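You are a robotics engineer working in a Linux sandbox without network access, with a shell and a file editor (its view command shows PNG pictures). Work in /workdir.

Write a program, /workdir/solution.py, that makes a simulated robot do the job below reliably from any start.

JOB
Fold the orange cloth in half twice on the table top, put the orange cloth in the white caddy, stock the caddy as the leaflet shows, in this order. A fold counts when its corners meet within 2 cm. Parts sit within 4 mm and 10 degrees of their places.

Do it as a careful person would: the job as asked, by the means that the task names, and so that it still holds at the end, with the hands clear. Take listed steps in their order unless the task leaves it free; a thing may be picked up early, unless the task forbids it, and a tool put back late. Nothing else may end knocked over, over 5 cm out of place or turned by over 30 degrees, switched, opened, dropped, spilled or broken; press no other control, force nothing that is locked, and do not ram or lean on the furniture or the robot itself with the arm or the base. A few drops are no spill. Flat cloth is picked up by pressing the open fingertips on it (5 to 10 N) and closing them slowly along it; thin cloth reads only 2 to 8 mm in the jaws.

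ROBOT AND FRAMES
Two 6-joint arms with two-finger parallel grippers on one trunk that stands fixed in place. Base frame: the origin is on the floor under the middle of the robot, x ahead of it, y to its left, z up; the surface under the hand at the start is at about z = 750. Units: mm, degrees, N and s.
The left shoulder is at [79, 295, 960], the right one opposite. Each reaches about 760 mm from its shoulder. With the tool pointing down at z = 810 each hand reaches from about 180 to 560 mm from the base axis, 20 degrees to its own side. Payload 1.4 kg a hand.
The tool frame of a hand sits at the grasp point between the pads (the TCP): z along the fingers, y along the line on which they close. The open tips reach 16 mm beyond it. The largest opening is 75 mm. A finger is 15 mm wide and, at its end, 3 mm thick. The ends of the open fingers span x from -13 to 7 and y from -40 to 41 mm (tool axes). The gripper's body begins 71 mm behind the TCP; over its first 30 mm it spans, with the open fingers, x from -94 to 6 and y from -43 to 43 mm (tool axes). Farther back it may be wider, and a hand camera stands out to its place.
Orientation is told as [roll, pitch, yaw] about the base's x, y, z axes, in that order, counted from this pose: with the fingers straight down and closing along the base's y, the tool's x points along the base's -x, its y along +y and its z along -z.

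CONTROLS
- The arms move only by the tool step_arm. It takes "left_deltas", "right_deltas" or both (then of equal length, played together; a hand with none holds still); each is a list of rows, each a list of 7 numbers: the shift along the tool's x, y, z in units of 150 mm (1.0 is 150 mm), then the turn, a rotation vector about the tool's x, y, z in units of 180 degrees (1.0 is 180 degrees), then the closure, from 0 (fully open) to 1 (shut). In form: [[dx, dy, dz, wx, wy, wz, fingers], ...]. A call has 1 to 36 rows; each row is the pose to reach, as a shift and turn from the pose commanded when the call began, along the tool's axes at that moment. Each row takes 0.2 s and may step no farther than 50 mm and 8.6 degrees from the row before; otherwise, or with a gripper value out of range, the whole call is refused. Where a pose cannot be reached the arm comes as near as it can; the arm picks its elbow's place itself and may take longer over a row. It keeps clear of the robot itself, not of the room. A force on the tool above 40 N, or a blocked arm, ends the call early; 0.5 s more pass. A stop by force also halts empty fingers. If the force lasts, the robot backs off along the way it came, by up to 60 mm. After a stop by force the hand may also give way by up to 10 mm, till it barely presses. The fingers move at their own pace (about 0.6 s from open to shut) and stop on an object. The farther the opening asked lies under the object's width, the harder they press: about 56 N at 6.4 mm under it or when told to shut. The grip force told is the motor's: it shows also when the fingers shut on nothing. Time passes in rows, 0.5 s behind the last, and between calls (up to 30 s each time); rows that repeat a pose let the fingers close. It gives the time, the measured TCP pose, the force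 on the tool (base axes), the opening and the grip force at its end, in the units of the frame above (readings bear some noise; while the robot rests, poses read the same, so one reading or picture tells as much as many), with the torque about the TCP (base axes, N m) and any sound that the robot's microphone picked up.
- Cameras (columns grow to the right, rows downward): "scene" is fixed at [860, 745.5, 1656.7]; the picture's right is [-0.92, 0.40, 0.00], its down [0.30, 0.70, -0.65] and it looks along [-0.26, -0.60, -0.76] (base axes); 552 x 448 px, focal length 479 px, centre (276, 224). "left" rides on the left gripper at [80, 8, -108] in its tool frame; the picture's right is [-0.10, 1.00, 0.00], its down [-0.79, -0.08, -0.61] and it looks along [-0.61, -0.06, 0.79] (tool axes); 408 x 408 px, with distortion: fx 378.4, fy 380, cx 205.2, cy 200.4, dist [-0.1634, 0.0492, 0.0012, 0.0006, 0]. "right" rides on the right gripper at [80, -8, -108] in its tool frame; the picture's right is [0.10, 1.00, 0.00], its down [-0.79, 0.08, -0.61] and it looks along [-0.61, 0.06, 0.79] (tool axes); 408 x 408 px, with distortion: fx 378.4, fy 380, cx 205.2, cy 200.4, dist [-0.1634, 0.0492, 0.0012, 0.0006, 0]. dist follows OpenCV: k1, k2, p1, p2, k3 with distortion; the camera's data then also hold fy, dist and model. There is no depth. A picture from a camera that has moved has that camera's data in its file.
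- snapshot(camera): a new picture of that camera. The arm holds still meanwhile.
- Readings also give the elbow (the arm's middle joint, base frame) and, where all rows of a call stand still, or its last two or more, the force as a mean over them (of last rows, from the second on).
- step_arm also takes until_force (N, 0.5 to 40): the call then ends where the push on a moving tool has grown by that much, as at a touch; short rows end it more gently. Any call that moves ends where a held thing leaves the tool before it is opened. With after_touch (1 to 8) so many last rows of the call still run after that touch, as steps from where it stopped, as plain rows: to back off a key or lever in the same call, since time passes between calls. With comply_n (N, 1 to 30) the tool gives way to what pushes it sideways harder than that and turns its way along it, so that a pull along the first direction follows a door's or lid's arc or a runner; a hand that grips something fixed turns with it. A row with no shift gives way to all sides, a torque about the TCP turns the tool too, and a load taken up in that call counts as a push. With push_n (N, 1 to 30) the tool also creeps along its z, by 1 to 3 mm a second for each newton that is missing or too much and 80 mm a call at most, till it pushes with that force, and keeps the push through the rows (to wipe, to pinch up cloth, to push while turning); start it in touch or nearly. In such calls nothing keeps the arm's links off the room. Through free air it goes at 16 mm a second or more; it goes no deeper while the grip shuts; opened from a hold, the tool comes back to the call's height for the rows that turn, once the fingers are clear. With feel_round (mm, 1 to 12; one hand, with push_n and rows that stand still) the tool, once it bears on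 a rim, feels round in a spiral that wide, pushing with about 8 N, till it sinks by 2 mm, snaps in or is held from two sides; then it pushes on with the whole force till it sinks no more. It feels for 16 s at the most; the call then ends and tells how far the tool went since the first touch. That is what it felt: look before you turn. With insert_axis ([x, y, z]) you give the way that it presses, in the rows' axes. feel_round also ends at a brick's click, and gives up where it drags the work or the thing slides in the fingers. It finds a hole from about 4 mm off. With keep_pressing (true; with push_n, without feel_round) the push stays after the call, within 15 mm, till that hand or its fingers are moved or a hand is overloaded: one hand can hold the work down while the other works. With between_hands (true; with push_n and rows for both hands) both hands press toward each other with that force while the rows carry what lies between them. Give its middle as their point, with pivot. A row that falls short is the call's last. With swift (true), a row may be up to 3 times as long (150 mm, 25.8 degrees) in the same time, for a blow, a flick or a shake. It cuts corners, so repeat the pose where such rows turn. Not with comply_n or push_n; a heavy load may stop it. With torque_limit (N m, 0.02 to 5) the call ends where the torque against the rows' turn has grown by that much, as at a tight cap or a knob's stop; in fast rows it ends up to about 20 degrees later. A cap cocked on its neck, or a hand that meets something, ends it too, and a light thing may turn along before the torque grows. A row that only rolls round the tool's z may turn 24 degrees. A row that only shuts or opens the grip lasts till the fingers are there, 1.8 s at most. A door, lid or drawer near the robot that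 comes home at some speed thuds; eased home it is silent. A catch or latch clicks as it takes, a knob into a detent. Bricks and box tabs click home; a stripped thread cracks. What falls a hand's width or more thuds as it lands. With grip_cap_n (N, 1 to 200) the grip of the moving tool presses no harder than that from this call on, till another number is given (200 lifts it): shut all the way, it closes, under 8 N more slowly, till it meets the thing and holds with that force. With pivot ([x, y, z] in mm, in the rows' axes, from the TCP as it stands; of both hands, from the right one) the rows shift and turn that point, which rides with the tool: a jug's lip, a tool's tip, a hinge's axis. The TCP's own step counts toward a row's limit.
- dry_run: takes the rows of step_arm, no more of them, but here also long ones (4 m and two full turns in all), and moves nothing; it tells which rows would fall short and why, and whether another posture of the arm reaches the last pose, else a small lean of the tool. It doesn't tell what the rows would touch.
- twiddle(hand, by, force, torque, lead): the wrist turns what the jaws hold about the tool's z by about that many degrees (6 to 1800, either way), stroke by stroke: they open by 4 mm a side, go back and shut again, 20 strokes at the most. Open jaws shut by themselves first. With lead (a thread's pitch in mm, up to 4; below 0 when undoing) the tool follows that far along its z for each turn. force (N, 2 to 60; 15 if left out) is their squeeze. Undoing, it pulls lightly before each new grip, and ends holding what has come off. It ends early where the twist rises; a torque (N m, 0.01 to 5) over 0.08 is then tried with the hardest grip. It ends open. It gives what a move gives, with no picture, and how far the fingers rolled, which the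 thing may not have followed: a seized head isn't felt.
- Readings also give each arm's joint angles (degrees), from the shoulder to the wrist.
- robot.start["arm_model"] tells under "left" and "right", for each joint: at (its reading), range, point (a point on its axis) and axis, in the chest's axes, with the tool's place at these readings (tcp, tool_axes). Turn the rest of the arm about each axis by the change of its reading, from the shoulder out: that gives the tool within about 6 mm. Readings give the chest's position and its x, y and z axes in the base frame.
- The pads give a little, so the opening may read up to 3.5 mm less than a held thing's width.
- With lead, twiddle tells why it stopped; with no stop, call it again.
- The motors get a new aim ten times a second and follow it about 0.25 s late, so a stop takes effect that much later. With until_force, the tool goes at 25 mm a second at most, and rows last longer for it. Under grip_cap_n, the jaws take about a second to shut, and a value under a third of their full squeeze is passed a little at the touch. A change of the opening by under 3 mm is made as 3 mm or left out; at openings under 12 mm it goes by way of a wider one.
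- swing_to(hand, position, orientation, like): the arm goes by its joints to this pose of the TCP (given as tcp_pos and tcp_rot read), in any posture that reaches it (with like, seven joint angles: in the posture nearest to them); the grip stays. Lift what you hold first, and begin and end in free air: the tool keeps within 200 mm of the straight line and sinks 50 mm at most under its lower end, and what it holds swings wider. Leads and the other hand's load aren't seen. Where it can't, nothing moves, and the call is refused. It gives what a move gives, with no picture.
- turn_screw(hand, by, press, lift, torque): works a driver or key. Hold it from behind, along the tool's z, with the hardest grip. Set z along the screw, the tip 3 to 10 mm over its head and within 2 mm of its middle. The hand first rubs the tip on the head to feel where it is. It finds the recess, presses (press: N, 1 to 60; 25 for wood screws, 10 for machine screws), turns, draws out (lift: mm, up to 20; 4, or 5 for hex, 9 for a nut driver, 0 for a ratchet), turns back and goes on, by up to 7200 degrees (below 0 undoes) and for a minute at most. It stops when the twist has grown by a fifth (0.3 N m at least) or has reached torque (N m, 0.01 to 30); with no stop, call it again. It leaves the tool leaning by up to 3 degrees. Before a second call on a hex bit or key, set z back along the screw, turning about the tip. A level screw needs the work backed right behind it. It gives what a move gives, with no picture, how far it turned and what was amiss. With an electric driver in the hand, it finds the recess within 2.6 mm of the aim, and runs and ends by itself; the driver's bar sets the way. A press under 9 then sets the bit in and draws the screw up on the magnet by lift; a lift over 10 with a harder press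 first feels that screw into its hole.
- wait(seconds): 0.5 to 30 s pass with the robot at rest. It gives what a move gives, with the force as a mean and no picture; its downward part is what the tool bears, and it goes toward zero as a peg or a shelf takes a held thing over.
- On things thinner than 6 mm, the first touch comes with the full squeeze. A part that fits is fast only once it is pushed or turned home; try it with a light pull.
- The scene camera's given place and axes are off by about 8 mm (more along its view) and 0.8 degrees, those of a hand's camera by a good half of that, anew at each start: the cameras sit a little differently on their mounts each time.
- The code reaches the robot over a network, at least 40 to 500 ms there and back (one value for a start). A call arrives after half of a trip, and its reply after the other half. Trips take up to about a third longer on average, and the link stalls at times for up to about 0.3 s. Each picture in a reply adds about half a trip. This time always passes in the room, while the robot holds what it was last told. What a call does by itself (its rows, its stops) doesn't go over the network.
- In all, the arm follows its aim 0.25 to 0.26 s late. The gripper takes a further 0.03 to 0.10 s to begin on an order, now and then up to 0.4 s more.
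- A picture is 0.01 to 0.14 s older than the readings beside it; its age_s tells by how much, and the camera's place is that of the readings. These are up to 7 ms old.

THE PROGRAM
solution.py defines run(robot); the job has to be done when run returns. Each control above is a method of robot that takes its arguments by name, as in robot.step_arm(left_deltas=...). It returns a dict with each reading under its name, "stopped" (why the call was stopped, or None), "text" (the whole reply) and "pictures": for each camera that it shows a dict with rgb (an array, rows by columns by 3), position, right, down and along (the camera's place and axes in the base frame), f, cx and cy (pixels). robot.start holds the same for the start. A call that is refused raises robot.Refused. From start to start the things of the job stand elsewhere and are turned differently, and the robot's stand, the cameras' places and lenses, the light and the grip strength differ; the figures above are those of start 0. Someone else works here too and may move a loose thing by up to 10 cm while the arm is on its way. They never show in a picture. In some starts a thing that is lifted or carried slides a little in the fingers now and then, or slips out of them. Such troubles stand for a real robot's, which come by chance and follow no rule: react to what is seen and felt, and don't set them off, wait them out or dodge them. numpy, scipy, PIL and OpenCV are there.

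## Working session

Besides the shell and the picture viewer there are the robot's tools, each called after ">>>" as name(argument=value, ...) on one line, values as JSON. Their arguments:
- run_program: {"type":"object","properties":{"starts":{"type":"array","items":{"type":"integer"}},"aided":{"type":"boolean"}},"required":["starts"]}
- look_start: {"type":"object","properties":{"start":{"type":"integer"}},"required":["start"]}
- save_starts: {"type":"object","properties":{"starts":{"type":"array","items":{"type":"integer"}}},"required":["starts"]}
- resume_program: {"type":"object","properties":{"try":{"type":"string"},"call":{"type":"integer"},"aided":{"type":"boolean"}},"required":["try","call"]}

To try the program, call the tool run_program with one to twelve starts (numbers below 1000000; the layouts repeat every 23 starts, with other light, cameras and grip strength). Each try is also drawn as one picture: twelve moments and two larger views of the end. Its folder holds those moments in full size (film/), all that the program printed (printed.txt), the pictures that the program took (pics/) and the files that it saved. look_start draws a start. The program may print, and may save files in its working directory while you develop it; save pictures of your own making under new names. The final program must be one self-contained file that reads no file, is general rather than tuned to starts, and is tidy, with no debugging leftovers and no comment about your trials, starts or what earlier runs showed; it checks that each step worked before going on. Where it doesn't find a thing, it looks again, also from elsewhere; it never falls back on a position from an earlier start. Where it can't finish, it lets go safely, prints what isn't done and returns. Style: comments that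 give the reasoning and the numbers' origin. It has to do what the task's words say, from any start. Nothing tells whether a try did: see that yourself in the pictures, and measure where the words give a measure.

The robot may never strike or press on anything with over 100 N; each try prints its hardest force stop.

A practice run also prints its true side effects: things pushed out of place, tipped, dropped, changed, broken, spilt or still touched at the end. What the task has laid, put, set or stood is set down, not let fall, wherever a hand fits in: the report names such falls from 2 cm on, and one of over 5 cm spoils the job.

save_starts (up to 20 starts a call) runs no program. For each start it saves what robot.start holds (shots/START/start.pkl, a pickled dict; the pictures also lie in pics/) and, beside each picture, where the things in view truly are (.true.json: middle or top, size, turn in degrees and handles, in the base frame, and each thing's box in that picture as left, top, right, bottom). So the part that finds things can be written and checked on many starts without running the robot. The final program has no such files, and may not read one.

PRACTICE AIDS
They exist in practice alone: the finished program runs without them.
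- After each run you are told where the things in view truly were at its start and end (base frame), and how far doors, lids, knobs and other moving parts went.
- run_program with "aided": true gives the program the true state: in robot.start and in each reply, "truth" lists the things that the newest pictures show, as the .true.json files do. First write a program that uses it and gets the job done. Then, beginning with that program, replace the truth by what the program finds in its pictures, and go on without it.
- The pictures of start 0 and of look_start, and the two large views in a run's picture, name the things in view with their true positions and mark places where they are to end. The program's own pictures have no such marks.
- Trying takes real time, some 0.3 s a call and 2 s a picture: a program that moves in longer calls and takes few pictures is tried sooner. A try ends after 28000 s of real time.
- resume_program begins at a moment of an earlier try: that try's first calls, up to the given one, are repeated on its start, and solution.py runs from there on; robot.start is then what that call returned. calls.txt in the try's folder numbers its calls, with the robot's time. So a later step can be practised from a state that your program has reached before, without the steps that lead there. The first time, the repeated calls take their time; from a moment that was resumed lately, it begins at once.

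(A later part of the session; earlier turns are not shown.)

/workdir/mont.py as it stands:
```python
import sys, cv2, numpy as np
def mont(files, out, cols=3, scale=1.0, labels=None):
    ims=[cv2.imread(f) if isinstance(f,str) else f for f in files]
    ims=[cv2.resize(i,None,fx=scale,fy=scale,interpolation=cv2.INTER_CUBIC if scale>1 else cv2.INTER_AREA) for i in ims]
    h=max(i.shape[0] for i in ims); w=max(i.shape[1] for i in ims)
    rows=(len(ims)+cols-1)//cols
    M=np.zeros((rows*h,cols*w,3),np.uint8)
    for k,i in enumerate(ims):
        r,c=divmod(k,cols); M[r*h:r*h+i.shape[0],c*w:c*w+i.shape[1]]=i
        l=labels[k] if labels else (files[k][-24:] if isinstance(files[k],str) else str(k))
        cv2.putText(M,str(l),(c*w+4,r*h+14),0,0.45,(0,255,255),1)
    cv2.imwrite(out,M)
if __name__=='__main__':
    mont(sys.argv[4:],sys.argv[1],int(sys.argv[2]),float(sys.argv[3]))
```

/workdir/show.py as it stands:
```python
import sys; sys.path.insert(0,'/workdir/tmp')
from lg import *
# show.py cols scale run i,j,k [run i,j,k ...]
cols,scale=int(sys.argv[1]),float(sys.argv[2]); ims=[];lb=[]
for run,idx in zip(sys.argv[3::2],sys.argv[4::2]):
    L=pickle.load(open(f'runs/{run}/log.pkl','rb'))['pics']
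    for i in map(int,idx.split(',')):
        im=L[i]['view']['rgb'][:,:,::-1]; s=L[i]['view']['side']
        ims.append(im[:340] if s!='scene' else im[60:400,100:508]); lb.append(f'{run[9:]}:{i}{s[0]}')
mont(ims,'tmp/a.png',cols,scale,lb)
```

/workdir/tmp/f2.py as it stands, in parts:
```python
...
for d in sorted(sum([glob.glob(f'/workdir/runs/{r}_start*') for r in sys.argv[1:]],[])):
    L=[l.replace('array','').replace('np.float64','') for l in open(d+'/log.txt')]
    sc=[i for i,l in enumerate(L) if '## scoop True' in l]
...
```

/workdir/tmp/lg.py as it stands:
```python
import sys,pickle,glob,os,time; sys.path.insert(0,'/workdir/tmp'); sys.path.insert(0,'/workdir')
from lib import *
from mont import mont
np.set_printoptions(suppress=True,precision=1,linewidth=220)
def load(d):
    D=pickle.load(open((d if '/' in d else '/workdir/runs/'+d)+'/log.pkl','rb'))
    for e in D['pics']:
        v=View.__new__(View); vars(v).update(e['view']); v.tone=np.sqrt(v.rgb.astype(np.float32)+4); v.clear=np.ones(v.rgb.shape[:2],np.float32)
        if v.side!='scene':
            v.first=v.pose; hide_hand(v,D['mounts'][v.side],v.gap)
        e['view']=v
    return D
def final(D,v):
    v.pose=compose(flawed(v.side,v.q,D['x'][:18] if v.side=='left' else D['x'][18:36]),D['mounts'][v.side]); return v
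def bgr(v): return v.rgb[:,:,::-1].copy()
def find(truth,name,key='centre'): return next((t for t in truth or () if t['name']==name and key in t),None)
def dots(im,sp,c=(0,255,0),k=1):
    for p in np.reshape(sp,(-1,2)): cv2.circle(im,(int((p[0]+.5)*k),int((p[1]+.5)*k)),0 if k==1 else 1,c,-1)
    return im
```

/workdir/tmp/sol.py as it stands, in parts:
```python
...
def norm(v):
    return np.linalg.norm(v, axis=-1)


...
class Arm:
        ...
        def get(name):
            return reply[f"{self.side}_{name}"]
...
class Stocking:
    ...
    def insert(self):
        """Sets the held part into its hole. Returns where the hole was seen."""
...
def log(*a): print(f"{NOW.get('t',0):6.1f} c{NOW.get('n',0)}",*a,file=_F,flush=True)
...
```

View /workdir/tmp/a.png

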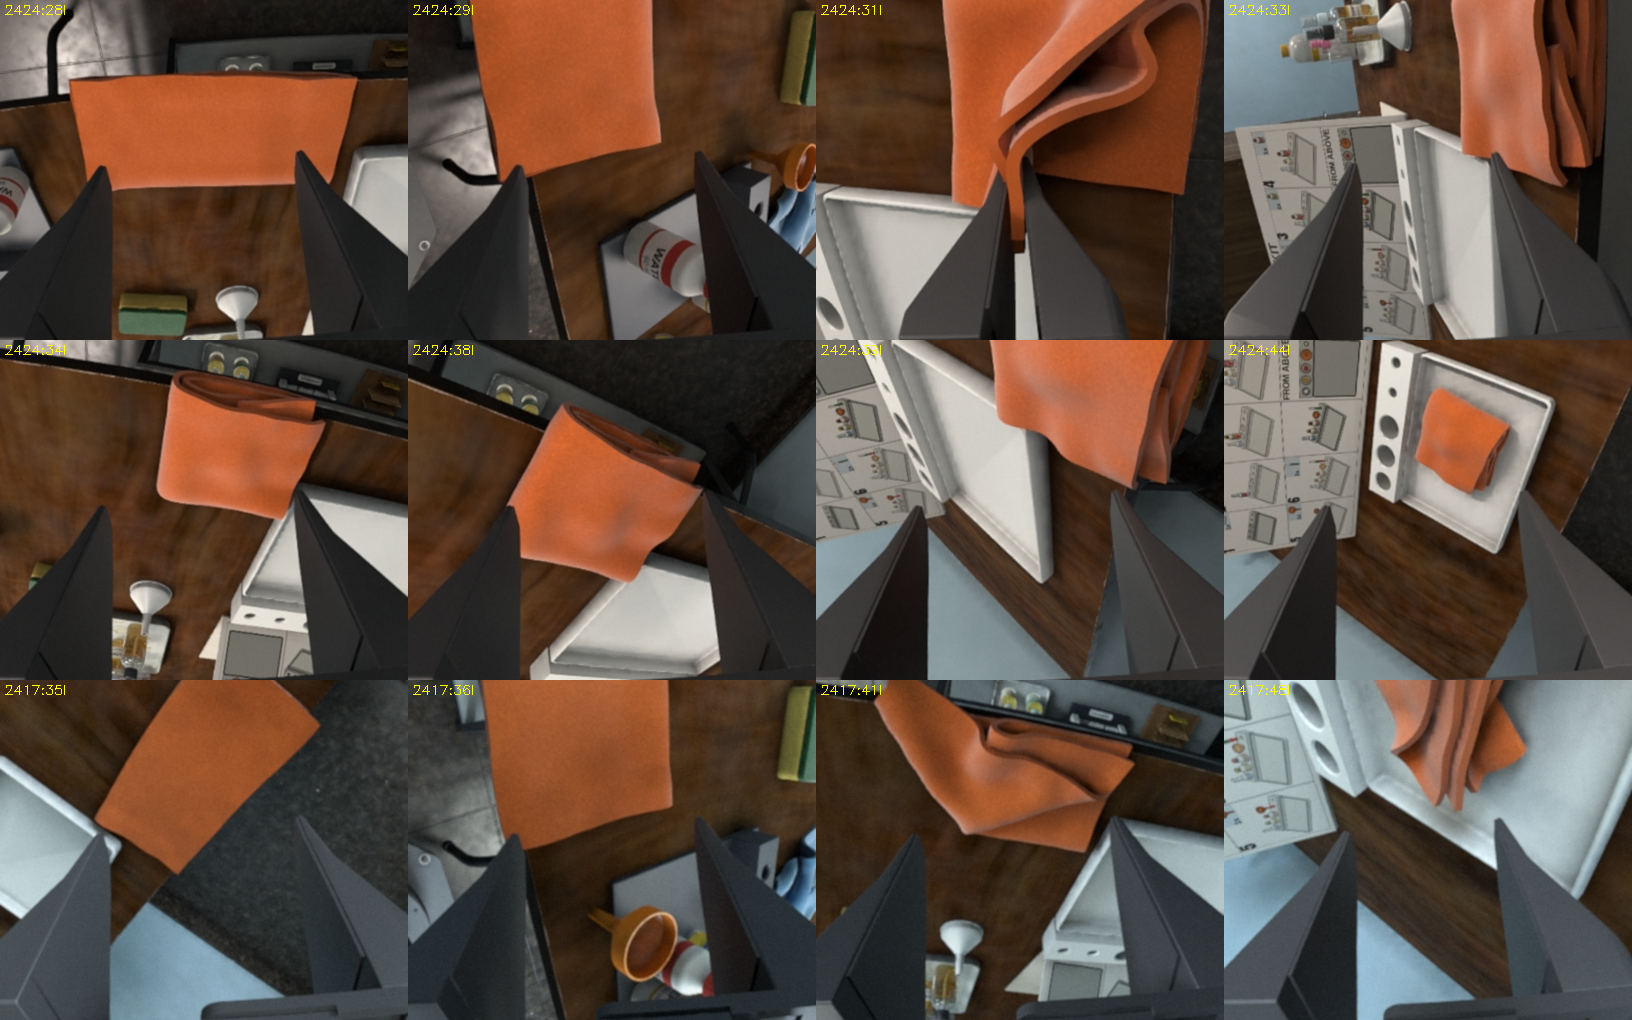

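```bash
cd /workdir; for s in 2427 2432 2433 2436; do echo == $s; awk '/## scoop True/{n++} n==2{print} n==2&&/STATE free/{exit}' runs/038_start$s/log.txt | grep -vE "PIC|see_edge" | sed 's/array//g; s/np.float64//g; s/  */ /g' | cut -c1-200; grep PIC runs/038_start$s/log.txt | grep -E "let_go" | tr '\n' ' '; done
```

```text
== 2427
 192.7 c87 ## scoop True [('l', -1, ([45., 10., 1.]), 4.4, ([167.5, 0.2, 10.8]), ([-23. , -15.5]))]
 192.7 c88 STATE scooped 27 T 151,-17,31 391,-7,12 392,-5,6 149,-9,21
 201.3 c89 go l 36 [338.8 44.9 89.7] e [-1.8 0.4 1.3] [-0.8 0.7 0.6] F [ 0.7 1.2 -2.1] gap 4.2 
 205.6 c90 go l 17 [364.5 50.8 59.5] e [-1.1 0.7 -2.5] [-0.7 0.3 0.6] F [-1.4 2.2 -0.6] gap 4.2 
 205.6 c91 ## rim_below 382 T 377,39,87 393,-5,12 394,-3,6 387,48,71 0.0s
 205.6 c91 corner (1,) [394.3 -3.9]
 205.6 c91 ## seek {1: ([394.3, -3.9])} 0.1s
 205.6 c91 contrive {'l': (([369., 36., 39.]), ([ 1., -8., -6.]), 0.0)}
 209.3 c92 go l 11 [372. 10. 18.5] e [-1. 3.8 -1.4] [ 0.8 -0.1 0.7] F [0.4 0.3 2.6] gap 4.2 
 209.3 c93 STATE laid [(([372. , 10. , 18.5]), ([-23. , -15.5]), ([ 40. , -16.4, -1. ]))] 29 T 385,-7,39 395,-10,12 396,-7,6 394,7,25
 213.2 c94 go l 13 [370.4 -23.1 89. ] e [-0.7 1.3 3.6] [-1.1 -0.3 0.4] F [ 0.2 0.5 -1.1] gap 52.1 
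 213.2 c95 STATE free 30 T 386,-21,23 395,-12,11 395,-9,5 392,-1,22
 132.5 c61 PIC 19 left let_go  136.7 c63 PIC 20 left let_go  209.3 c93 PIC 29 left let_go  213.2 c95 PIC 30 left let_go  257.8 c119 PIC 38 left let_go  261.8 c121 PIC 39 left let_go == 2432
 181.6 c93 ## scoop True [('r', -1, ([40., 10., 1.]), 6.2, ([175.3, 1.9, 8.7]), ([-26.2, -15.6]))]
 181.6 c94 STATE scooped 29 T 145,-13,22 389,-2,14 388,-3,7 146,-10,14
 190.7 c96 go r 37 [343.1 40.8 83.5] e [-4.7 -2.5 -4.7] [-1.9 1.1 0.7] F [ 0.8 1.3 -1.4] gap 4.2 
 194.5 c97 go r 16 [363.1 48.8 60.3] e [-2. 0.3 -1.7] [-0.8 -0.5 0.9] F [-1.7 -0.2 0.6] gap 4.2 
 194.5 c98 ## rim_below 391 T 383,40,79 393,1,14 393,1,7 389,48,67 0.0s
 194.5 c98 corner (1,) [400.6 2.6]
 194.5 c98 ## seek {1: ([400.6, 2.6])} 0.1s
 197.1 c99 go r 8 [376. 21.2 22.6] e [0.9 1.3 2.5] [-0.1 -0.7 0.5] F [1.2 1. 2.6] gap 4.2 
 197.1 c100 STATE laid [(([376. , 21.2, 22.6]), ([-26.2, -15.6]), ([ 30. , -15.3, -1. ]))] 31 T 397,11,39 395,-4,11 394,-5,5 402,20,28
 200.6 c101 go r 13 [379. -6.3 86.8] e [ 0.9 -0.8 0.3] [ 0.1 -0.1 -0.7] F [-0.5 -0.9 -0.9] gap 52.1 
 200.6 c102 STATE free 32 T 397,-2,31 395,-4,14 394,-5,7 399,17,32
 127.7 c68 PIC 21 left let_go  131.2 c70 PIC 22 left let_go  197.1 c100 PIC 31 right let_go  200.6 c102 PIC 32 right let_go  253.0 c129 PIC 40 left let_go  256.7 c131 PIC 41 left let_go == 2433
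 239.4 c124 ## scoop True [('l', -1, ([45., 20., 1.]), 4.3, ([174.1, -0.4, 8.6]), ([-24.8, -14.5]))]
 239.4 c125 STATE scooped 32 T 163,-13,29 400,-5,12 397,-8,7 158,-7,20
 248.3 c127 go l 37 [335.5 46.2 86.9] e [ 1.5 0.1 -1.5] [-0.2 0.3 1. ] F [-1.7 1.6 -0.6] gap 4.3 
 252.2 c128 go l 16 [362.4 54. 61.4] e [ 1.8 -4.4 -0.5] [-1.5 -0.2 0.5] F [-0.9 2. -0.2] gap 4.3 
 252.2 c129 ## rim_below 641 T 386,46,83 402,-3,12 399,-7,7 398,55,69 0.0s
 252.2 c129 corner (1,) [394.1 -5.3]
 252.2 c129 ## seek {1: ([394.1, -5.3])} 0.1s
 252.2 c129 contrive {'l': (([372., 11., 20.]), ([ 9., -0., -3.]), 0.0)}
 254.8 c130 go l 9 [373.4 19.1 21.9] e [ 4.7 -6.1 1.8] [-0.9 -0.9 -0.3] F [0. 1.6 0.3] gap 4.3 
 254.8 c131 STATE laid [(([373.4, 19.1, 21.9]), ([-24.8, -14.5]), ([ 30. , -25.8, -1. ]))] 34 T 398,14,44 401,-12,12 397,-15,6 409,24,30
 257.4 c132 go l 13 [372.6 1.5 52.8] e [ 8.8 -7.3 -32.7] [0. 0.3 0.2] F [ 1.3 -1.5 -1. ] gap 52.3 out of reach left hand out of reach, approached as far as the arm can: row 9 (row 9: the arm would mee
 257.4 c133 STATE free 35 T 401,-6,27 399,-17,12 395,-20,5 411,12,22
 142.7 c74 PIC 21 left let_go  146.2 c76 PIC 22 left let_go  254.8 c131 PIC 34 left let_go  257.4 c133 PIC 35 left let_go  324.5 c180 PIC 46 left let_go  327.8 c182 PIC 47 left let_go == 2436
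 205.3 c97 ## scoop True [('l', 1, ([ 30., -40., -1.]), 7.4, ([364.1, 2. , 12.1]), ([ 21.9, -17.4]))]
 205.3 c98 STATE scooped 30 T 135,-4,9 377,-11,23 378,-8,22 138,2,3
 205.3 c98 contrive {'l': (([302., 9., 87.]), ([11., 3., 3.]), 0.0)}
 205.3 c98 contrive {'l': (([263., 21., 99.]), ([-0., 9., 0.]), 0.0)}
 205.3 c98 contrive {'l': (([224., 33., 99.]), ([-14., 5., -1.]), 0.0)}
 214.3 c100 go l 37 [190.5 42. 84.6] e [-2. 0.5 -3.5] [ 1.2 0.6 -0.1] F [-1.2 -1.8 0.1] gap 4.3 
 218.5 c101 go l 18 [162.3 51.7 60.7] e [ 0.6 1. -1. ] [ 1.2 -1. -0.7] F [-0.8 -1.7 0.8] gap 4.3 
 218.5 c102 ## rim_below 932 T 133,-2,9 141,44,78 141,48,71 136,4,3 0.0s
 218.5 c102 corner (-1,) [136.1 -2. ]
 218.5 c102 ## seek {-1: ([136.1, -2. ])} 0.1s
 218.5 c102 contrive {'l': (([155., 17., 20.]), ([-11., -1., 3.]), 0.0)}
 221.3 c103 go l 10 [158.9 18.8 24.2] e [ 1.3 -3.7 3.9] [-1.8 0.9 1.1] F [1.4 1.9 1.3] gap 4.3 
 221.3 c104 STATE laid [(([158.9, 18.8, 24.2]), ([ 21.9, -17.4]), ([50., 45., 1.]))] 32 T 135,-11,9 137,6,39 137,13,34 138,-4,3
 224.8 c105 go l 13 [159. -18.9 91. ] e [-2.4 -0.2 -3.1] [-0.3 0.4 -0.5] F [ 1.4 1.2 -1.3] gap 51.8 
 224.8 c106 STATE free 33 T 133,-14,8 137,-27,23 134,-4,19 136,-8,3
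 143.1 c70 PIC 22 left let_go  146.6 c72 PIC 23 left let_go  221.3 c104 PIC 32 left let_go  224.8 c106 PIC 33 left let_go  267.6 c131 PIC 40 left let_go  271.1 c133 PIC 41 left let_go 
```

```bash
cd /workdir; for s in 2427 2432 2433 2418; do grep PIC runs/038_start$s/log.txt | tail -3 | tr '\n' ' '; done; python show.py 4 1.0 038_start2427 30,31,39,40 038_start2432 32,33,41,42 038_start2433 35,36,47,48
```

```text
 257.8 c119 PIC 38 left let_go  261.8 c121 PIC 39 left let_go  265.0 c123 PIC 40 left run  253.0 c129 PIC 40 left let_go  256.7 c131 PIC 41 left let_go  259.0 c133 PIC 42 left run  324.5 c180 PIC 46 left let_go  327.8 c182 PIC 47 left let_go  330.4 c184 PIC 48 left run  259.2 c116 PIC 36 left let_go  262.8 c118 PIC 37 left let_go  266.2 c120 PIC 38 left run 
```

View /workdir/tmp/a.png

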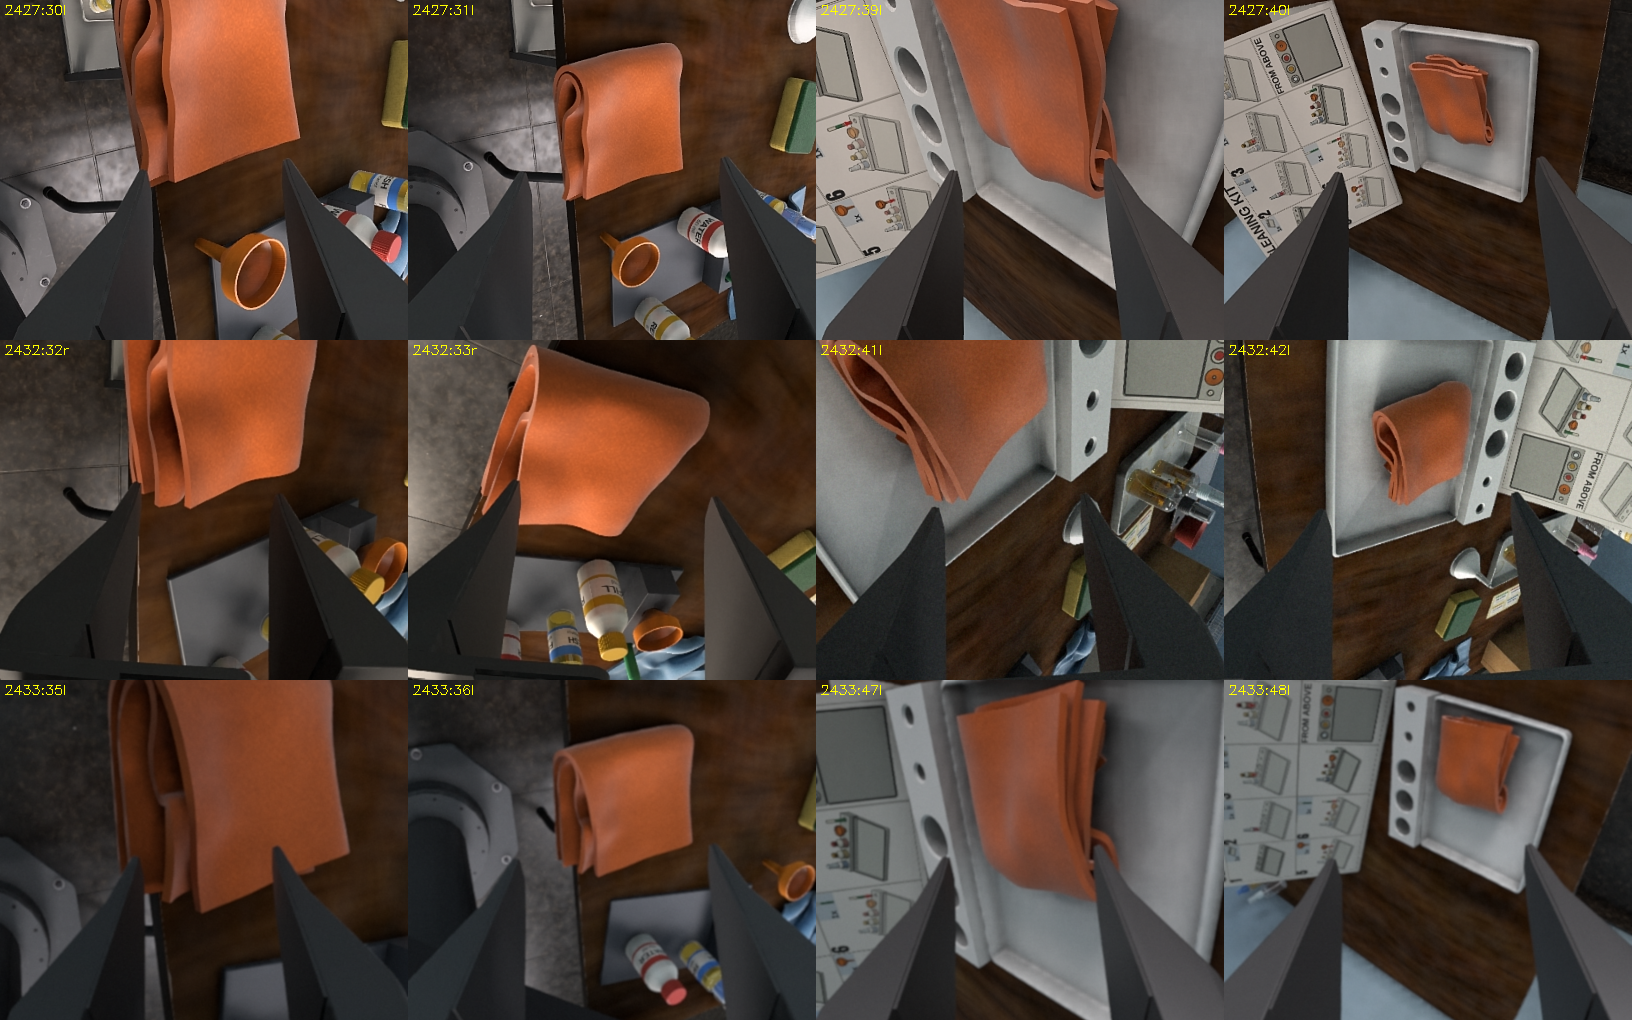

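```bash
cd /workdir; cat src/80_stock.py; cat exp/s1.py
```

```text
# ------------------------------------------------------------------ stocking the caddy

CADDY_MIDDLE = vec(0, (TRAY_BACK + BLOCK_BACK) / 2, 0)
# The caddy's way (x, y, turn) in the room's frame. It is turned near the edge, where its corners,
# 177 from its middle, clear the things behind the strip.
TURNING = vec((90, 140, 0), (150, 108, -35), (190, 108, -60))


def at_height_of(pose, other, above):
    """A pose moved straight up or down to `above` mm over another."""
    return at_height(pose[0], other[0][2] + above), pose[1]


class Stocking:
    """The holes are beyond the reach of an upright hand. So the caddy is drawn to the place where the
    cloth lay, with its holes toward the parts, and is put back afterwards."""

    def __init__(self, kit):
        self.kit, self.survey, self.room = kit, kit.survey, kit.room
        self.home = self.spot()

    def spot(self):
        """The caddy's middle and turn in the room's frame."""
        place, axes = relative(self.room.frame, self.survey.caddy)
        return np.r_[(place + axes @ CADDY_MIDDLE)[:2], heading(axes[:, 0])]

    def pose(self, spots):
        axes = self.room.frame[1] @ about(Z, spots[..., 2])
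        return self.room.at(spots[..., 0], spots[..., 1]) - axes @ CADDY_MIDDLE, axes

    def seat(self, part, caddy=None):
        """Where a part's foot belongs."""
        return carried(caddy or self.survey.caddy, vec(HOLE_X[self.kit.parts.index(part)], HOLE_Y, BLOCK_TOP - HOLE_DEPTH))

    def follow(self):
        for part in self.kit.seated:
            self.kit.note(part, (self.seat(part), np.eye(3)))

    def locate(self, arm):
        """Looks for the caddy around where it is thought to be."""
        views = []
        for attempt in range(4):
            views.append(self.survey.look(arm, self.survey.caddy_corners(), 320 + 50 * attempt, earlier=views))
            view = views[-1].without(self.kit.balls())
            if self.survey.see_caddy(view, 30):
                return self.follow()
            score, spot = spot_caddy(view)    # someone may have moved it
            if score > 0.58 or attempt == 1:
                self.survey.guess(self.survey.CADDY, spot if score > 0.58 else self.survey.x[self.survey.CADDY],
                                  np.diag(vec(20, 20, 6) ** 2))
                self.follow()
                if self.survey.see_caddy(views[-1].without(self.kit.balls()), 48):
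                    return self.follow()
        raise Trouble("the caddy was lost from sight")

    def wall_grip(self, spots):
        """The arm and the grip on one of the tray's walls, in the caddy's frame, that suit the whole way."""
        side = CADDY_HALF - WALL / 2
        walls = np.array([*[(s * side, y, 90) for s in (-1, 1) for y in range(-75, 60, 20)],
                          *[(x, TRAY_BACK + WALL / 2, 0) for x in range(-100, 101, 25)]])
        grips = grid(range(len(walls)), (0, 180), range(-35, 46, 5))
        walls = walls[grips[:, 0].astype(int)]
        # The fingertips end 4 mm above the tray's floor.
        local = placed(np.c_[walls[:, :2], np.full(len(walls), TRAY_FLOOR + 7)], tool(walls[:, 2] + grips[:, 1], grips[:, 2]))
        riders = [part.name for part in self.kit.seated]
        best = (np.inf, None, None)
        for arm in self.kit.arms:
            rooms = np.min([joint_room(arm.joints(compose(self.pose(spot), local))) for spot in spots], 0)
            tried = np.argsort(-rooms.min(1))[:150]
            costs = (np.maximum(20 - rooms[tried], 0) ** 2).sum(1) / 100 + 1000 * (rooms[tried].min(1) < 2)
            but = ("caddy", self.room.other(arm).side)
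            for i, spot in enumerate(spots):
                poses = compose(self.pose(spot), chosen(local, tried))
                costs += self.room.strain(arm, poses, 26, (*but, *riders, "cloth") if i else but) / (len(spots) if i else 1)
            if costs.min() < best[0]:
                best = costs.min(), arm, chosen(local, tried[costs.argmin()])
        if best[0] > 500:
            raise Trouble("no hand can draw the caddy")
        return best[1:]

    def draw(self, marks):
        """Slides the caddy through these spots by a wall of its tray."""
        for attempt in range(3):
            way = np.vstack([self.spot(), marks])
            way[0, 2] = way[1, 2] + wrap(way[0, 2] - way[1, 2])
            spots = np.vstack([np.linspace(a, b, int(max(norm(b - a) / 25, 2)), endpoint=False)
                               for a, b in zip(way[:-1], way[1:])] + [way[-1]])
            arm, local = self.wall_grip(spots)
            self.room.park(self.room.other(arm))
            self.room.travel(arm, shifted(compose(self.survey.caddy, local), 55 * Z), opening=FULL_GAP)
            if not self.survey.see_caddy(self.survey.picture(arm).without(self.kit.balls()), 18):
                self.locate(arm)
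                self.room.travel(arm, shifted(compose(self.survey.caddy, local), 55 * Z))
            grasp = compose(self.survey.caddy, local)
            arm.move(shifted(grasp, 22 * Z), speed=100, opening=26)
            arm.move(grasp, speed=50)
            grip({arm: [0] * 2}, grip_cap_n=200)
            if 0.8 < arm.gap < 9 and apart(arm.pose, grasp)[0] < 7:
                path = [compose(self.pose(spot), local) for spot in spots[1:]]
                if not arm.move(*path, speed=70, free=False):
                    for _ in range(2):    # the soft arm lags behind: pull on by as much
                        arm.move(path[-1], speed=40, free=False, onward=True)
                arm.relax()
            place, axes = compose(arm.pose, inverted(local))
            moved = compose((place, axes), inverted(self.survey.caddy))
            self.survey.guess(self.survey.CADDY, np.r_[place[:2], heading(axes[:, 0])], np.diag(vec(12, 12, 5) ** 2))
            self.follow()
            if "cloth" in self.room.things:
                self.room.things["cloth"][:, :2] = carried(moved, self.room.things["cloth"][:, :3])[:, :2]
            grip({arm: [24] * 2})
            arm.move(shifted(arm.pose, 20 * Z), shifted(arm.pose, 60 * Z), speed=100)
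            self.locate(arm)
            off = self.spot() - marks[-1]
            if norm(off[:2]) < 24 + 8 * attempt and abs(wrap(off[2])) < 12:
                return
            # Go on with the mark after the one that it has got to.
            marks = marks[min(norm(way - self.spot()).argmin(), len(marks) - 1):]
        raise Trouble("the caddy could not be drawn to its place")

    def bring(self):
        # The parts' board reaches up to 140 mm to the left of the brush.
        lefts = self.room.local(self.kit.balls()[:, :3])[:, 0] - self.kit.balls()[:, 3]
        limit = min(lefts.min() - 18, self.room.local(self.kit.parts[-1].pose[0])[0] - 140)
        self.draw(np.vstack([TURNING, (np.clip(limit - CADDY_HALF, 200, 300), 140, -90)]))

    def put_back(self):
        self.draw(np.vstack([TURNING[::-1], self.home]))

    def sight_seat(self, part, view, pose, guess, search):
        """A part's seat as this very picture shows it, which is free of the arm's errors; or None. It is
        within `search` mm of `guess`, and the part is at `pose`."""
        caddy, eye, seat = self.survey.caddy, view.pose[0], self.seat(part)
        points, tangents = caddy_edges((eye - caddy[0]) @ caddy[1], 3)
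        points, tangents = carried(caddy, points), tangents @ caddy[1].T
        useful = (norm(points - seat - HOLE_DEPTH * Z) < 60) & ~part.covers(points, eye, pose)
        for other in self.kit.others(part):
            useful &= ~other.covers(points, eye)
        spots, steps = view.across(points, tangents)
        useful &= view.shows(spots)
        points, steps = points[useful], steps[useful]
        if len(points) < 15:
            return None
        white, shifts = view.tone.min(2), guess - seat + grid(*[range(-search, search + 1)] * 2, [0])
        (du, dv), tried = slopes(white, 2.0), view.project(points + shifts[:, None])
        score = np.clip(pick(du, tried) * steps[:, 0] + pick(dv, tried) * steps[:, 1], -0.1, 0.4).sum(1)
        shift, image = shifts[score.argmax()], cv2.GaussianBlur(white, (0, 0), 0.9)
        for reach in (4, 2.5):
            found, weight = view.edges(image, view.project(points + shift), steps, reach, lambda d: d / 0.5)
            shift, miss, _ = robust_fit(lambda x: ((view.project(points + x) - found) * steps).sum(1) * weight,
                                        shift, reach / 3, (guess - seat, vec(search, search, 0.1) / 2))
        good = (weight > 0.4) & (abs(miss) < 1.2)
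        return seat + shift if good.sum() > max(12, 0.35 * len(points)) else None

    def insert(self):
        """Sets the held part into its hole. Returns where the hole was seen."""
        kit, arm, part = self.kit, self.kit.arm, self.kit.part
        for _ in range(2):
            pose = kit.setting(self.seat(part))
            self.room.travel(arm, shifted(pose, (HOLE_DEPTH + 40) * Z), speed=170)
            view = self.survey.picture(arm)
            kit.in_hand(view)
            foot = self.sight_seat(part, view, kit.held, self.seat(part), 12)
            if foot is not None:
                break
            self.locate(arm)
        else:
            raise Trouble(f"the hole for the {part.name} is not seen")
        arm.move(shifted(kit.setting(foot, pose), (HOLE_DEPTH + 20) * Z), speed=50)
        felt = False
        for _ in range(5):
            view = self.survey.picture(arm)
            kit.in_hand(view, felt)
            seen = self.sight_seat(part, view, kit.held, foot, 4)
            foot = foot if seen is None else seen
            pose = kit.setting(foot, pose)
            self.hover(foot + (HOLE_DEPTH + 7) * Z, pose)
            arm.move(at_height_of(arm.pose, pose, HOLE_DEPTH - 11), speed=25, free=False, onward=True)
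            if (arm.pose[0] - pose[0])[2] < HOLE_DEPTH - 6:
                # The hole leads now: go straight down from where it has put the hand, rocking if it jams.
                down = at_height_of(arm.pose, pose, -6)
                arm.move(down, speed=35, free=False, onward=True)
                for depth in (2, 8):
                    if (arm.pose[0] - pose[0])[2] > 4:
                        arm.move(*[shifted(down, 3 * toward(a) - depth * Z) for a in range(0, 400, 60)],
                                 shifted(down, -depth * Z), speed=30, free=False)
                if (arm.pose[0] - pose[0])[2] < 14:
                    return foot
            if (arm.pose[0] - pose[0])[2] > HOLE_DEPTH - 12:
                # It stands on the rim, which tells how deep it is in the grip.
                kit.holding(relative(arm.pose, (at_height(kit.held[0], foot[2] + HOLE_DEPTH - 1), kit.held[1])))
                felt = True
            arm.move(at_height_of(arm.pose, kit.setting(foot, pose), HOLE_DEPTH + 14), speed=40, free=False)
        raise Trouble(f"the {part.name} does not enter its hole")

    def hover(self, point, pose):
        """Brings the held part's foot from above to a point. The rim's chamfer catches it from 3 mm off,
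        and the sticking joints scatter as much, so the hand comes down anew until it is well within."""
        arm, drift = self.kit.arm, np.zeros(3)
        for attempt in range(12):
            aim = self.kit.setting(point - drift, pose)
            arm.move(shifted(aim, 13 * Z), aim, speed=45, free=False)
            miss = self.kit.held[0] - point
            if norm(miss[:2]) < 1.2 + 0.12 * attempt and miss[2] > -5:
                break
            drift += 0.6 * miss

    def sits(self, part, view, guess):
        """Whether a picture shows a part down in its hole; None if it cannot tell."""
        foot = self.sight_seat(part, view, (guess, np.eye(3)), guess, 3)
        foot = guess if foot is None else foot
        pose, share = part.fit(view, (foot, np.eye(3)), (1.5, 1.5, 12, 2, 2), self.kit.others(part), HOLE_DEPTH + 1)
        return None if share < 0 else share > SEEN and norm(pose[0] - foot) < 9

    def stock(self, part):
        kit = self.kit
        if kit.part is None:
            if part.pose is None:
                kit.find([part], 420)
            if norm((part.pose[0] - self.seat(part))[:2]) < 15 and part.upright:    # it has got there after all
                kit.seated.append(part)
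                return self.follow()
            if not part.upright and not part.slim:
                kit.stand_up(part)
            goals, heights = [(self.seat(part), np.eye(3))], (GRIP_HEIGHTS[part.name],)
            if not part.upright and kit.plan(part, goals, heights) is None:
                kit.lay_out(part, lambda: kit.plan(part, goals, heights))
            kit.take(part, goals, heights)
        foot = self.insert()
        if not self.sits(part, kit.release(), foot):
            kit.note(part, None)
            raise Trouble(f"the {part.name} does not sit in its hole")
        kit.seated.append(part)
        self.follow()
def shove(S):
    room=S.room; a=S.arms['left']; room.park(S.arms['right'])
    for y in (70,80,90):
        R=room.contrive({a:(room.at(260,y,2),tool(a.bearing(room.at(260,y)),15))},0)[a][1]
        room.travel(a,placed(room.at(260,y,40),R),opening=0); p=placed(room.at(260,y,2),R)
        a.move(p,a.leaning(p,FINGERTIPS,-5*Z),speed=50,free=False)
        a.move(a.leaning(placed(room.at(260,8,2),R),FINGERTIPS,-5*Z),speed=80,free=False); a.move(shifted(a.pose,60*Z))
def run(robot):
    S=Survey(robot); S.begin(); K=Kit(S); St=Stocking(K); K.begin(); log('## parts',*[P(p) for p in K.parts]); print('found',round(NOW['t']),end=' ')
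    for p in sorted(K.parts,key=lambda p:loc(p.pose[0])[0]):
        if not p.upright and not p.slim: attempt(K,p,K.clear); print('up',round(NOW['t']),end=' ')
    shove(S); St.bring(); print('drawn',round(NOW['t']),end=' ')
    for p in K.parts: attempt(K,p,St.stock); print(p.name[:3],round(NOW['t']),end=' ')
    St.put_back(); print('back',round(NOW['t']),St.spot()-St.home)
    for a in K.arms: S.room.park(a)
```

```bash
cd /workdir; cat src/50_survey.py; sed -n 1,40p src/40_caddy.py
```

```text
# ------------------------------------------------------------------ knowing where the hands are

TABLE_END = 715.0    # mm from the caddy's middle to the table's right end


def warmth(view):
    """High on wood and on the cloth, about zero on the floor and on all that is grey."""
    return view.tone[..., 0] - view.tone[..., 2]


def redness(view):
    return cv2.GaussianBlur(view.tone[..., 0] - view.tone[..., 1], (0, 0), 0.8)


def orange(view):
    """1 where the picture has the cloth's colour. Its redness is 2.7 to 4.3, the wood's less than half of that."""
    red = redness(view)
    sure = red[(red > 2.4) & (red < 4.8) & (view.tone[..., 0] > 10.5)]
    level = np.median(sure) if len(sure) > 300 else 3.5
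    return ((red > 0.68 * level) & (red < 1.5 * level)).astype(np.float32)


def sight_edge(view, frame, search, slant):
    """Two spots in the picture on the table's near edge, which may lie `search` mm and `slant` degrees
    off the x axis of `frame`; or None. Beyond the edge nothing is as brown as the wood."""
    view = copy.copy(view)
    view.clear = view.clear * (1 - cv2.dilate(orange(view), np.ones((9, 9))))
    along = np.arange(-400, 900, 5.0)
    along = along[view.shows(view.project(carried(frame, np.outer(along, X)))) | (search > 30)]
    if len(along) < 8:
        return None
    middle = (view.on_level(view.centre, TABLE_Z)[0] - frame[0]) @ frame[1][:, 0]
    lines = grid(np.arange(-search, search + 1, 1.5), np.arange(-slant, slant + 0.1, 1.0))
    inward = lines[:, :1] + np.tan(np.radians(lines[:, 1:])) * (along - middle)
    points = carried(frame, along[:, None] * X + inward[..., None] * Y)
    brown = cv2.GaussianBlur(np.clip(warmth(view), 0.3, 1.8), (0, 0), 1.0)
    inside, outside = [view.project(points + side * 2.5 * frame[1][:, 1]) for side in (1, -1)]
    contrast = (pick(brown, inside) - pick(brown, outside)) * view.shows(inside) * view.shows(outside)
    points = points[contrast.sum(1).argmax()]
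    spots, steps = view.across(points, np.broadcast_to(frame[1][:, 0], points.shape))
    found, weight = view.edges(brown, spots, steps, 4, lambda d: d / 0.25)
    good = weight > 0.5
    if good.sum() < 8:
        return None
    flat = view.on_level(found[good], TABLE_Z)[:, :2]
    line = cv2.fitLine(flat.astype(np.float32), cv2.DIST_HUBER, 0.5, 0.01, 0.001)[:, 0]
    off, on = (flat - line[2:]) @ vec(-line[1], line[0]), (flat - line[2:]) @ line[:2]
    on = on[abs(off) < 1.2]
    if len(on) < max(8, 0.5 * view.shows(spots).sum()):
        return None
    return view.project(np.array([at_height(line[2:] + s * line[:2], TABLE_Z) for s in np.percentile(on, (15, 85))]))


class Survey:
    """A Kalman filter over the flaws of both arms, the table's near edge and the caddy, each of the two
    as (x, y, yaw). The caddy stands level and its shape is known, so a picture of it tells where that
    camera truly is; a picture of the edge tells it across the edge."""

    EDGE, CADDY = slice(-6, -3), slice(-3, None)

    def __init__(self, robot):
        self.robot = robot
        self.arms = {side: Arm(robot, side) for side in TURRET}
        self.room = Room(self.arms)
        self.stated = {side: stated_mount(robot, side) for side in TURRET}
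        self.mounts = dict(self.stated)
        n = len(FLAW_SIZES)
        self.slices = {"left": slice(0, n), "right": slice(n, 2 * n)}
        self.x = np.zeros(2 * n + 6)
        self.cov = np.diag(np.r_[FLAW_SIZES, FLAW_SIZES, np.ones(6)] ** 2)

    @property
    def caddy(self):
        return flat_pose(self.x[self.CADDY])

    def guess(self, which, spot, cov):
        """Forgets where the caddy or the edge was."""
        self.x[which] = spot
        self.cov[which], self.cov[:, which] = 0, 0
        self.cov[which, which] = cov
        self.publish()

    def publish(self):
        for side, arm in self.arms.items():
            arm.flaws = self.x[self.slices[side]].copy()
        if self.room.frame is not None:
            self.room.frame = flat_pose(self.x[self.EDGE])
            self.room.boxes["table"] = [box(self.room.frame, (-600, TABLE_END), (0, 900), (-100, 0))]
            self.room.boxes["caddy"] = caddy_boxes(self.caddy)

    def camera(self, view, x):
        return compose(flawed(view.side, view.q, x[self.slices[view.side]]), self.mounts[view.side])

    def update(self, view):
        """Brings a view's pose up to what is now known."""
        view.pose = self.camera(view, self.x)
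        hide_hand(view, self.mounts[view.side], view.gap)
        return view

    def picture(self, arm):
        view = View(self.robot.snapshot(camera=arm.side)["pictures"][arm.side])
        # The wrist creeps on after a move. The picture's stated pose tells where it is now.
        place, axes = compose(view.pose, inverted(self.stated[arm.side]))
        arm.reading = place, Rotation.from_matrix(axes).as_matrix()
        view.side, view.q, view.gap = arm.side, arm.q - BACKLASH * arm.lead, arm.gap
        return self.update(view)

    def fuse(self, view, misses, noise, limit):
        """Kalman step, unless the surprise (chi squared) is over `limit`. Returns whether it was made."""
        x = self.x
        for _ in range(2):
            miss, slope = jacobian(misses, x)
            surprise = miss + slope @ (self.x - x)
            spread = np.linalg.inv(slope @ self.cov @ slope.T + noise)
            gain = self.cov @ slope.T @ spread
            x = self.x - gain @ surprise
        if surprise @ spread @ surprise > limit:
            return False
        self.x, self.cov = x, self.cov - gain @ slope @ self.cov
        self.publish()
        self.update(view)
        return True

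    def see_caddy(self, view, search):
        def expected(x):
            return relative(flat_pose(x[self.CADDY]), self.camera(view, x))

        def misses(x):
            place, axes = expected(x)
            return np.r_[place - eye[0], turn_of(axes @ eye[1].T)]

        sighting = sight_caddy(self.update(view), expected(self.x), search)
        if sighting is None:
            return False
        eye, information = sighting
        # What the model of the flaws leaves unexplained: about 0.7 mm and 0.1 degrees.
        return self.fuse(view, misses, np.linalg.inv(information) + np.diag(np.repeat([0.7, 0.1], 3) ** 2), 80)

    def see_edge(self, view, search=15, slant=3):
        def misses(x):
            """How far the two spots' rays meet the table off the edge."""
            place, axes = relative(flat_pose(x[self.EDGE]), self.camera(view, x))
            turned = rays @ axes.T
            return place[1] - place[2] * turned[:, 1] / turned[:, 2]

        spots = sight_edge(self.update(view), self.room.frame, search, slant)
        if spots is None:
            return False
        rays = view.rays(spots) @ view.pose[1]
        return self.fuse(view, misses, np.eye(2) * 0.5 ** 2 + 0.8 ** 2, 40)

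    def vantage(self, arm, points, distance, earlier=(), but=(), slope=-Z):
        """A pose from which the camera has the points in sight from about that far and along `slope`, and
        from another side than in the `earlier` views. None if there is none."""
        target, mount = points.mean(0), self.mounts[arm.side]
        turns = grid(range(-45, 46, 15), range(-35, 66, 10), range(-100, 101, 20), (1, 1.2, 1.5, 1.9, 2.4))
        axes = tool(arm.bearing(target) + turns[:, 0], turns[:, 1], turns[:, 2])
        poses = placed(target, axes, mount[0] + SIGHT * distance * turns[:, 3:])
        q, sight = arm.joints(poses), axes @ SIGHT
        lens = View(self.robot.start["pictures"][arm.side])
        hide_hand(lens, mount, FULL_GAP)
        lens.clear = cv2.erode(lens.clear, np.ones((25, 25)), borderValue=0)
        hidden = ~lens.shows(lens.project((points - poses[0][:, None]) @ axes, mount))
        cost = 6 * hidden.mean(1) + 2 * np.log(turns[:, 3]) + 3 * (1 - sight @ slope) + abs(q - arm.q).max(1) / 120
        cost += 1000 * (joint_room(q).min(1) < 6) + 30 * np.maximum(sight[:, 2] + 0.7, 0)
        for view in earlier:
            cost += 2 * np.exp(-(norm(sight - unit(target - view.pose[0])) / 0.35) ** 2)
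            cost += np.exp(-((q[:, 5] - view.q[5]) / 40) ** 2) * (view.side == arm.side)
        for name, balls in self.room.things.items():
            if name not in but:    # things that stand in the line of sight
                offsets = balls[:, :3] - target
                before = -sight @ offsets.T
                cost += 2 * ((before > 0) & (norm(offsets) ** 2 - before ** 2 < (balls[:, 3] + 15) ** 2)).any(1)
        best = np.argsort(cost)[:400]
        strain = self.room.strain(arm, chosen(poses, best), FULL_GAP, (self.room.other(arm).side,), margin=25)
        index = (cost[best] + strain).argmin()
        return chosen(poses, best[index]) if strain[index] < 10 and cost[best[index]] < 1000 else None

    def look(self, arm, points, distance, **options):
        pose = self.vantage(arm, points, distance, **options)
        if pose is None:
            raise Trouble(f"the {arm.side} hand finds no place to look from")
        self.room.travel(arm, pose, opening=None if len(arm.load) else FULL_GAP)
        return self.picture(arm)

    def caddy_corners(self):
        return carried(self.caddy, grid((-110, 110), (-80, 140), [TRAY_RIM]))

    def search_views(self):
        """The scene camera's picture, in which the arms may hide much, then each hand's from high up."""
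        yield View(self.robot.snapshot(camera="scene")["pictures"]["scene"])
        views = []
        for side, bearing in (*[("left", b) for b in (0, 35, 10, -35, 20, -15)], *[("right", b) for b in (10, -35, 40)]):
            spot = at_height(TURRET[side] + 600 * toward(bearing), TABLE_Z)
            views.append(self.look(self.arms[side], spot[None], 560, earlier=views[-2:]))
            yield views[-1]

    def calibrate(self, arm, views=()):
        """Looks at the caddy from several sides. Returns whether three of the pictures agree on it."""
        views, known = list(views), (self.x.copy(), self.cov.copy())
        for count in (3, 4, 5):
            while len(views) < count:
                views.append(self.look(arm, self.caddy_corners(), 320, earlier=views))
            self.mounts[arm.side] = true_mount(views, self.stated[arm.side])
            for first in range(count):    # a poor fit in the picture taken first would bar the others
                if sum(self.see_caddy(view, 48) for view in views[first:] + views[:first]) >= 3:
                    return True
                self.x, self.cov = copy.deepcopy(known)
                self.publish()
        return False

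    def find_caddy(self):
        """Follows each hint with closer looks. Returns the arm that has recognised the caddy."""
        loosely = np.diag(vec(40, 40, 10) ** 2)
        for view in self.search_views():
            (score, spot), views = spot_caddy(view), []
            # In full view the caddy scores over 0.7. Half hidden it scores about 0.5, as other things do,
            # so a weak hint is checked from farther off.
            while len(views) < 3 and score > (0.5 if hasattr(view, "side") else 0.62):
                self.guess(self.CADDY, spot, loosely)
                arm = min(self.arms.values(), key=lambda arm: norm(TURRET[arm.side][:2] - spot[:2]))
                pose = self.vantage(arm, self.caddy_corners(), 320 if score > 0.68 else 440, views)
                if pose is None:
                    break
                self.room.travel(arm, pose)
                view = self.picture(arm)
                views.append(view)
                score, spot = spot_caddy(view)
                if score > 0.68:
                    self.guess(self.CADDY, spot, loosely)
                    if self.calibrate(arm, [view]):
                        return arm
        raise Trouble("the caddy was not found")

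    def begin(self):
        """Finds the caddy and the table's edge, and with them the errors of both arms."""
        for side, arm in self.arms.items():
            arm.swing(PARKED[side])
        near = self.find_caddy()
        far = self.room.other(near)
        # The tray faces the robot, so the edge runs before it, roughly along its front.
        axes = self.caddy[1]
        self.room.frame = self.caddy
        self.guess(self.EDGE, np.r_[carried(self.caddy, (TRAY_BACK - 70) * Y)[:2], self.x[-1]],
                   axes @ np.diag(vec(0.01, 80, 15) ** 2) @ axes.T)
        views = []
        for x in (260, 150, -150):
            views.append(self.look(near, self.room.at(vec(x - 120, x + 120, x), vec(0, 0, 170)), 380))
            if self.see_edge(views[-1], 100, 20):
                break
        else:
            raise Trouble("the table's edge was not found")
        self.room.park(near)
        if not self.calibrate(far):
            raise Trouble(f"the {far.side} camera does not recognise the caddy")
        return views

# ------------------------------------------------------------------ the caddy

# Measured in its pictures. Origin: on the table under the tray's middle; y points to the holes.
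CADDY_HALF, TRAY_BACK, BLOCK_FRONT, BLOCK_BACK = 125.0, -97.0, 98.0, 154.0
TRAY_FLOOR, TRAY_RIM, BLOCK_TOP, WALL = 4.0, 22.0, 36.0, 4.5
HOLE_X, HOLE_Y, CHAMFER = (-95.7, -46.7, 4.2, 60.1, 104.0), 126.2, 2.6
HOLE_RADII, HOLE_DEPTH = (15.8, 18.4, 18.4, 6.2, 6.7), 32.0


def flat_pose(spot):
    """The pose of something that stands on the table at spot = (x, y, yaw)."""
    return at_height(spot, TABLE_Z), turn(spot[2] * Z)


def caddy_boxes(pose):
    """The block with the holes and the tray's three other walls."""
    across, along = (-CADDY_HALF, CADDY_HALF), (TRAY_BACK, BLOCK_FRONT)
    return [box(pose, across, (BLOCK_FRONT - WALL, BLOCK_BACK), (0, BLOCK_TOP)),
            box(pose, across, (TRAY_BACK, TRAY_BACK + WALL), (0, TRAY_RIM)),
            *[box(pose, (x, x + WALL), along, (0, TRAY_RIM)) for x in (-CADDY_HALF, CADDY_HALF - WALL)]]


def caddy_edges(eye, density=1):
    """Points on the caddy's outline and in its holes as seen from `eye`, with their tangents. The
    white side is always on the same hand of the tangent."""
    points, outward = [], []

    def ridge(a, b, face1, face2, rounding, n):
        p = np.linspace(a, b, n * density) - rounding * (face1 + face2)
        d1, d2 = (eye - p) @ face1, (eye - p) @ face2
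        normal = unit(abs(d2)[:, None] * face1 + abs(d1)[:, None] * face2)
        outline = (d1 * d2 < 0) & (np.minimum(abs(d1), abs(d2)) > 6)    # just one face is seen
        points.append((p + rounding * normal)[outline])
        outward.append(normal[outline])

    for z_tray, z_block, face, rounding in ((0, 0, -Z, 3.5), (TRAY_RIM, BLOCK_TOP, Z, 1.8)):
        for s in (-1, 1):
            x = s * CADDY_HALF
            ridge((x, TRAY_BACK + 14, z_tray), (x, BLOCK_FRONT - 30, z_tray), s * X, face, rounding, 14)
```

```bash
cd /workdir; cat tmp/lg.py | head -30; cat > tmp/mv.py <<'EOF'
import sys; sys.path.insert(0,'/workdir/tmp')
from lg import *
# when did things move?
for run in sys.argv[1:]:
    D=pickle.load(open(f'/workdir/runs/{run}/log.pkl','rb')); last={}
    for i,e in enumerate(D['pics']):
        for t in e['truth'] or ():
            if 'centre' in t and t['name'] in ('sealed blue spray','small refill bottle','small water bottle','orange funnel','neck brush','kit board','white caddy'):
                c=np.array(t['centre']); n=t['name']
                if n in last and np.linalg.norm(c-last[n][0])>2.5:
                    F=e['frame']; print(run[-4:],n,'t',last[n][1],'->',e['t'],'pic',i,((last[n][0]-F[0])@F[1]).round(),((c-F[0])@F[1]).round(),'tilt',round(t.get('tilt',0)))
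                last[n]=(c,e['t'])
EOF
python tmp/mv.py 038_start2436 038_start2416 038_start2432 038_start2433
```

```text
import sys,pickle,glob,os,time; sys.path.insert(0,'/workdir/tmp'); sys.path.insert(0,'/workdir')
from lib import *
from mont import mont
np.set_printoptions(suppress=True,precision=1,linewidth=220)
def load(d):
    D=pickle.load(open((d if '/' in d else '/workdir/runs/'+d)+'/log.pkl','rb'))
    for e in D['pics']:
        v=View.__new__(View); vars(v).update(e['view']); v.tone=np.sqrt(v.rgb.astype(np.float32)+4); v.clear=np.ones(v.rgb.shape[:2],np.float32)
        if v.side!='scene':
            v.first=v.pose; hide_hand(v,D['mounts'][v.side],v.gap)
        e['view']=v
    return D
def final(D,v):
    v.pose=compose(flawed(v.side,v.q,D['x'][:18] if v.side=='left' else D['x'][18:36]),D['mounts'][v.side]); return v
def bgr(v): return v.rgb[:,:,::-1].copy()
def find(truth,name,key='centre'): return next((t for t in truth or () if t['name']==name and key in t),None)
def dots(im,sp,c=(0,255,0),k=1):
    for p in np.reshape(sp,(-1,2)): cv2.circle(im,(int((p[0]+.5)*k),int((p[1]+.5)*k)),0 if k==1 else 1,c,-1)
    return im
2436 small water bottle t 51.1 -> 61.1 pic 10 [492.  52.  50.] [546.  84.  74.] tilt 1
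2436 small water bottle t 61.1 -> 69.6 pic 11 [546.  84.  74.] [544.  88.  50.] tilt 0
2436 sealed blue spray t 193.7 -> 205.3 pic 30 [574. 127.  64.] [573. 119.  64.] tilt 0
2436 small water bottle t 193.7 -> 205.3 pic 30 [543.  88.  50.] [542.  79.  50.] tilt 0
2436 orange funnel t 193.7 -> 205.3 pic 30 [480. 126.  37.] [483. 122.  21.] tilt 69
2436 neck brush t 193.7 -> 205.3 pic 30 [558. 198.  62.] [557. 184.  62.] tilt 0
2436 kit board t 193.7 -> 205.3 pic 30 [520. 133.  19.] [519. 121.  19.] tilt 0
2416 small water bottle t 52.2 -> 64.7 pic 10 [457.  29.  44.] [659. 145.  68.] tilt 0
2416 small water bottle t 64.7 -> 74.4 pic 11 [659. 145.  68.] [659. 143.  44.] tilt 0
2432 sealed blue spray t 51.2 -> 61.3 pic 10 [481.  64.  64.] [530. 130.  86.] tilt 1
2432 sealed blue spray t 61.3 -> 70.6 pic 11 [530. 130.  86.] [531. 131.  64.] tilt 0
2433 small refill bottle t 47.6 -> 59.9 pic 10 [457.  58.  50.] [667. 217.  68.] tilt 1
2433 small refill bottle t 59.9 -> 68.0 pic 11 [667. 217.  68.] [669. 217.  44.] tilt 0
```

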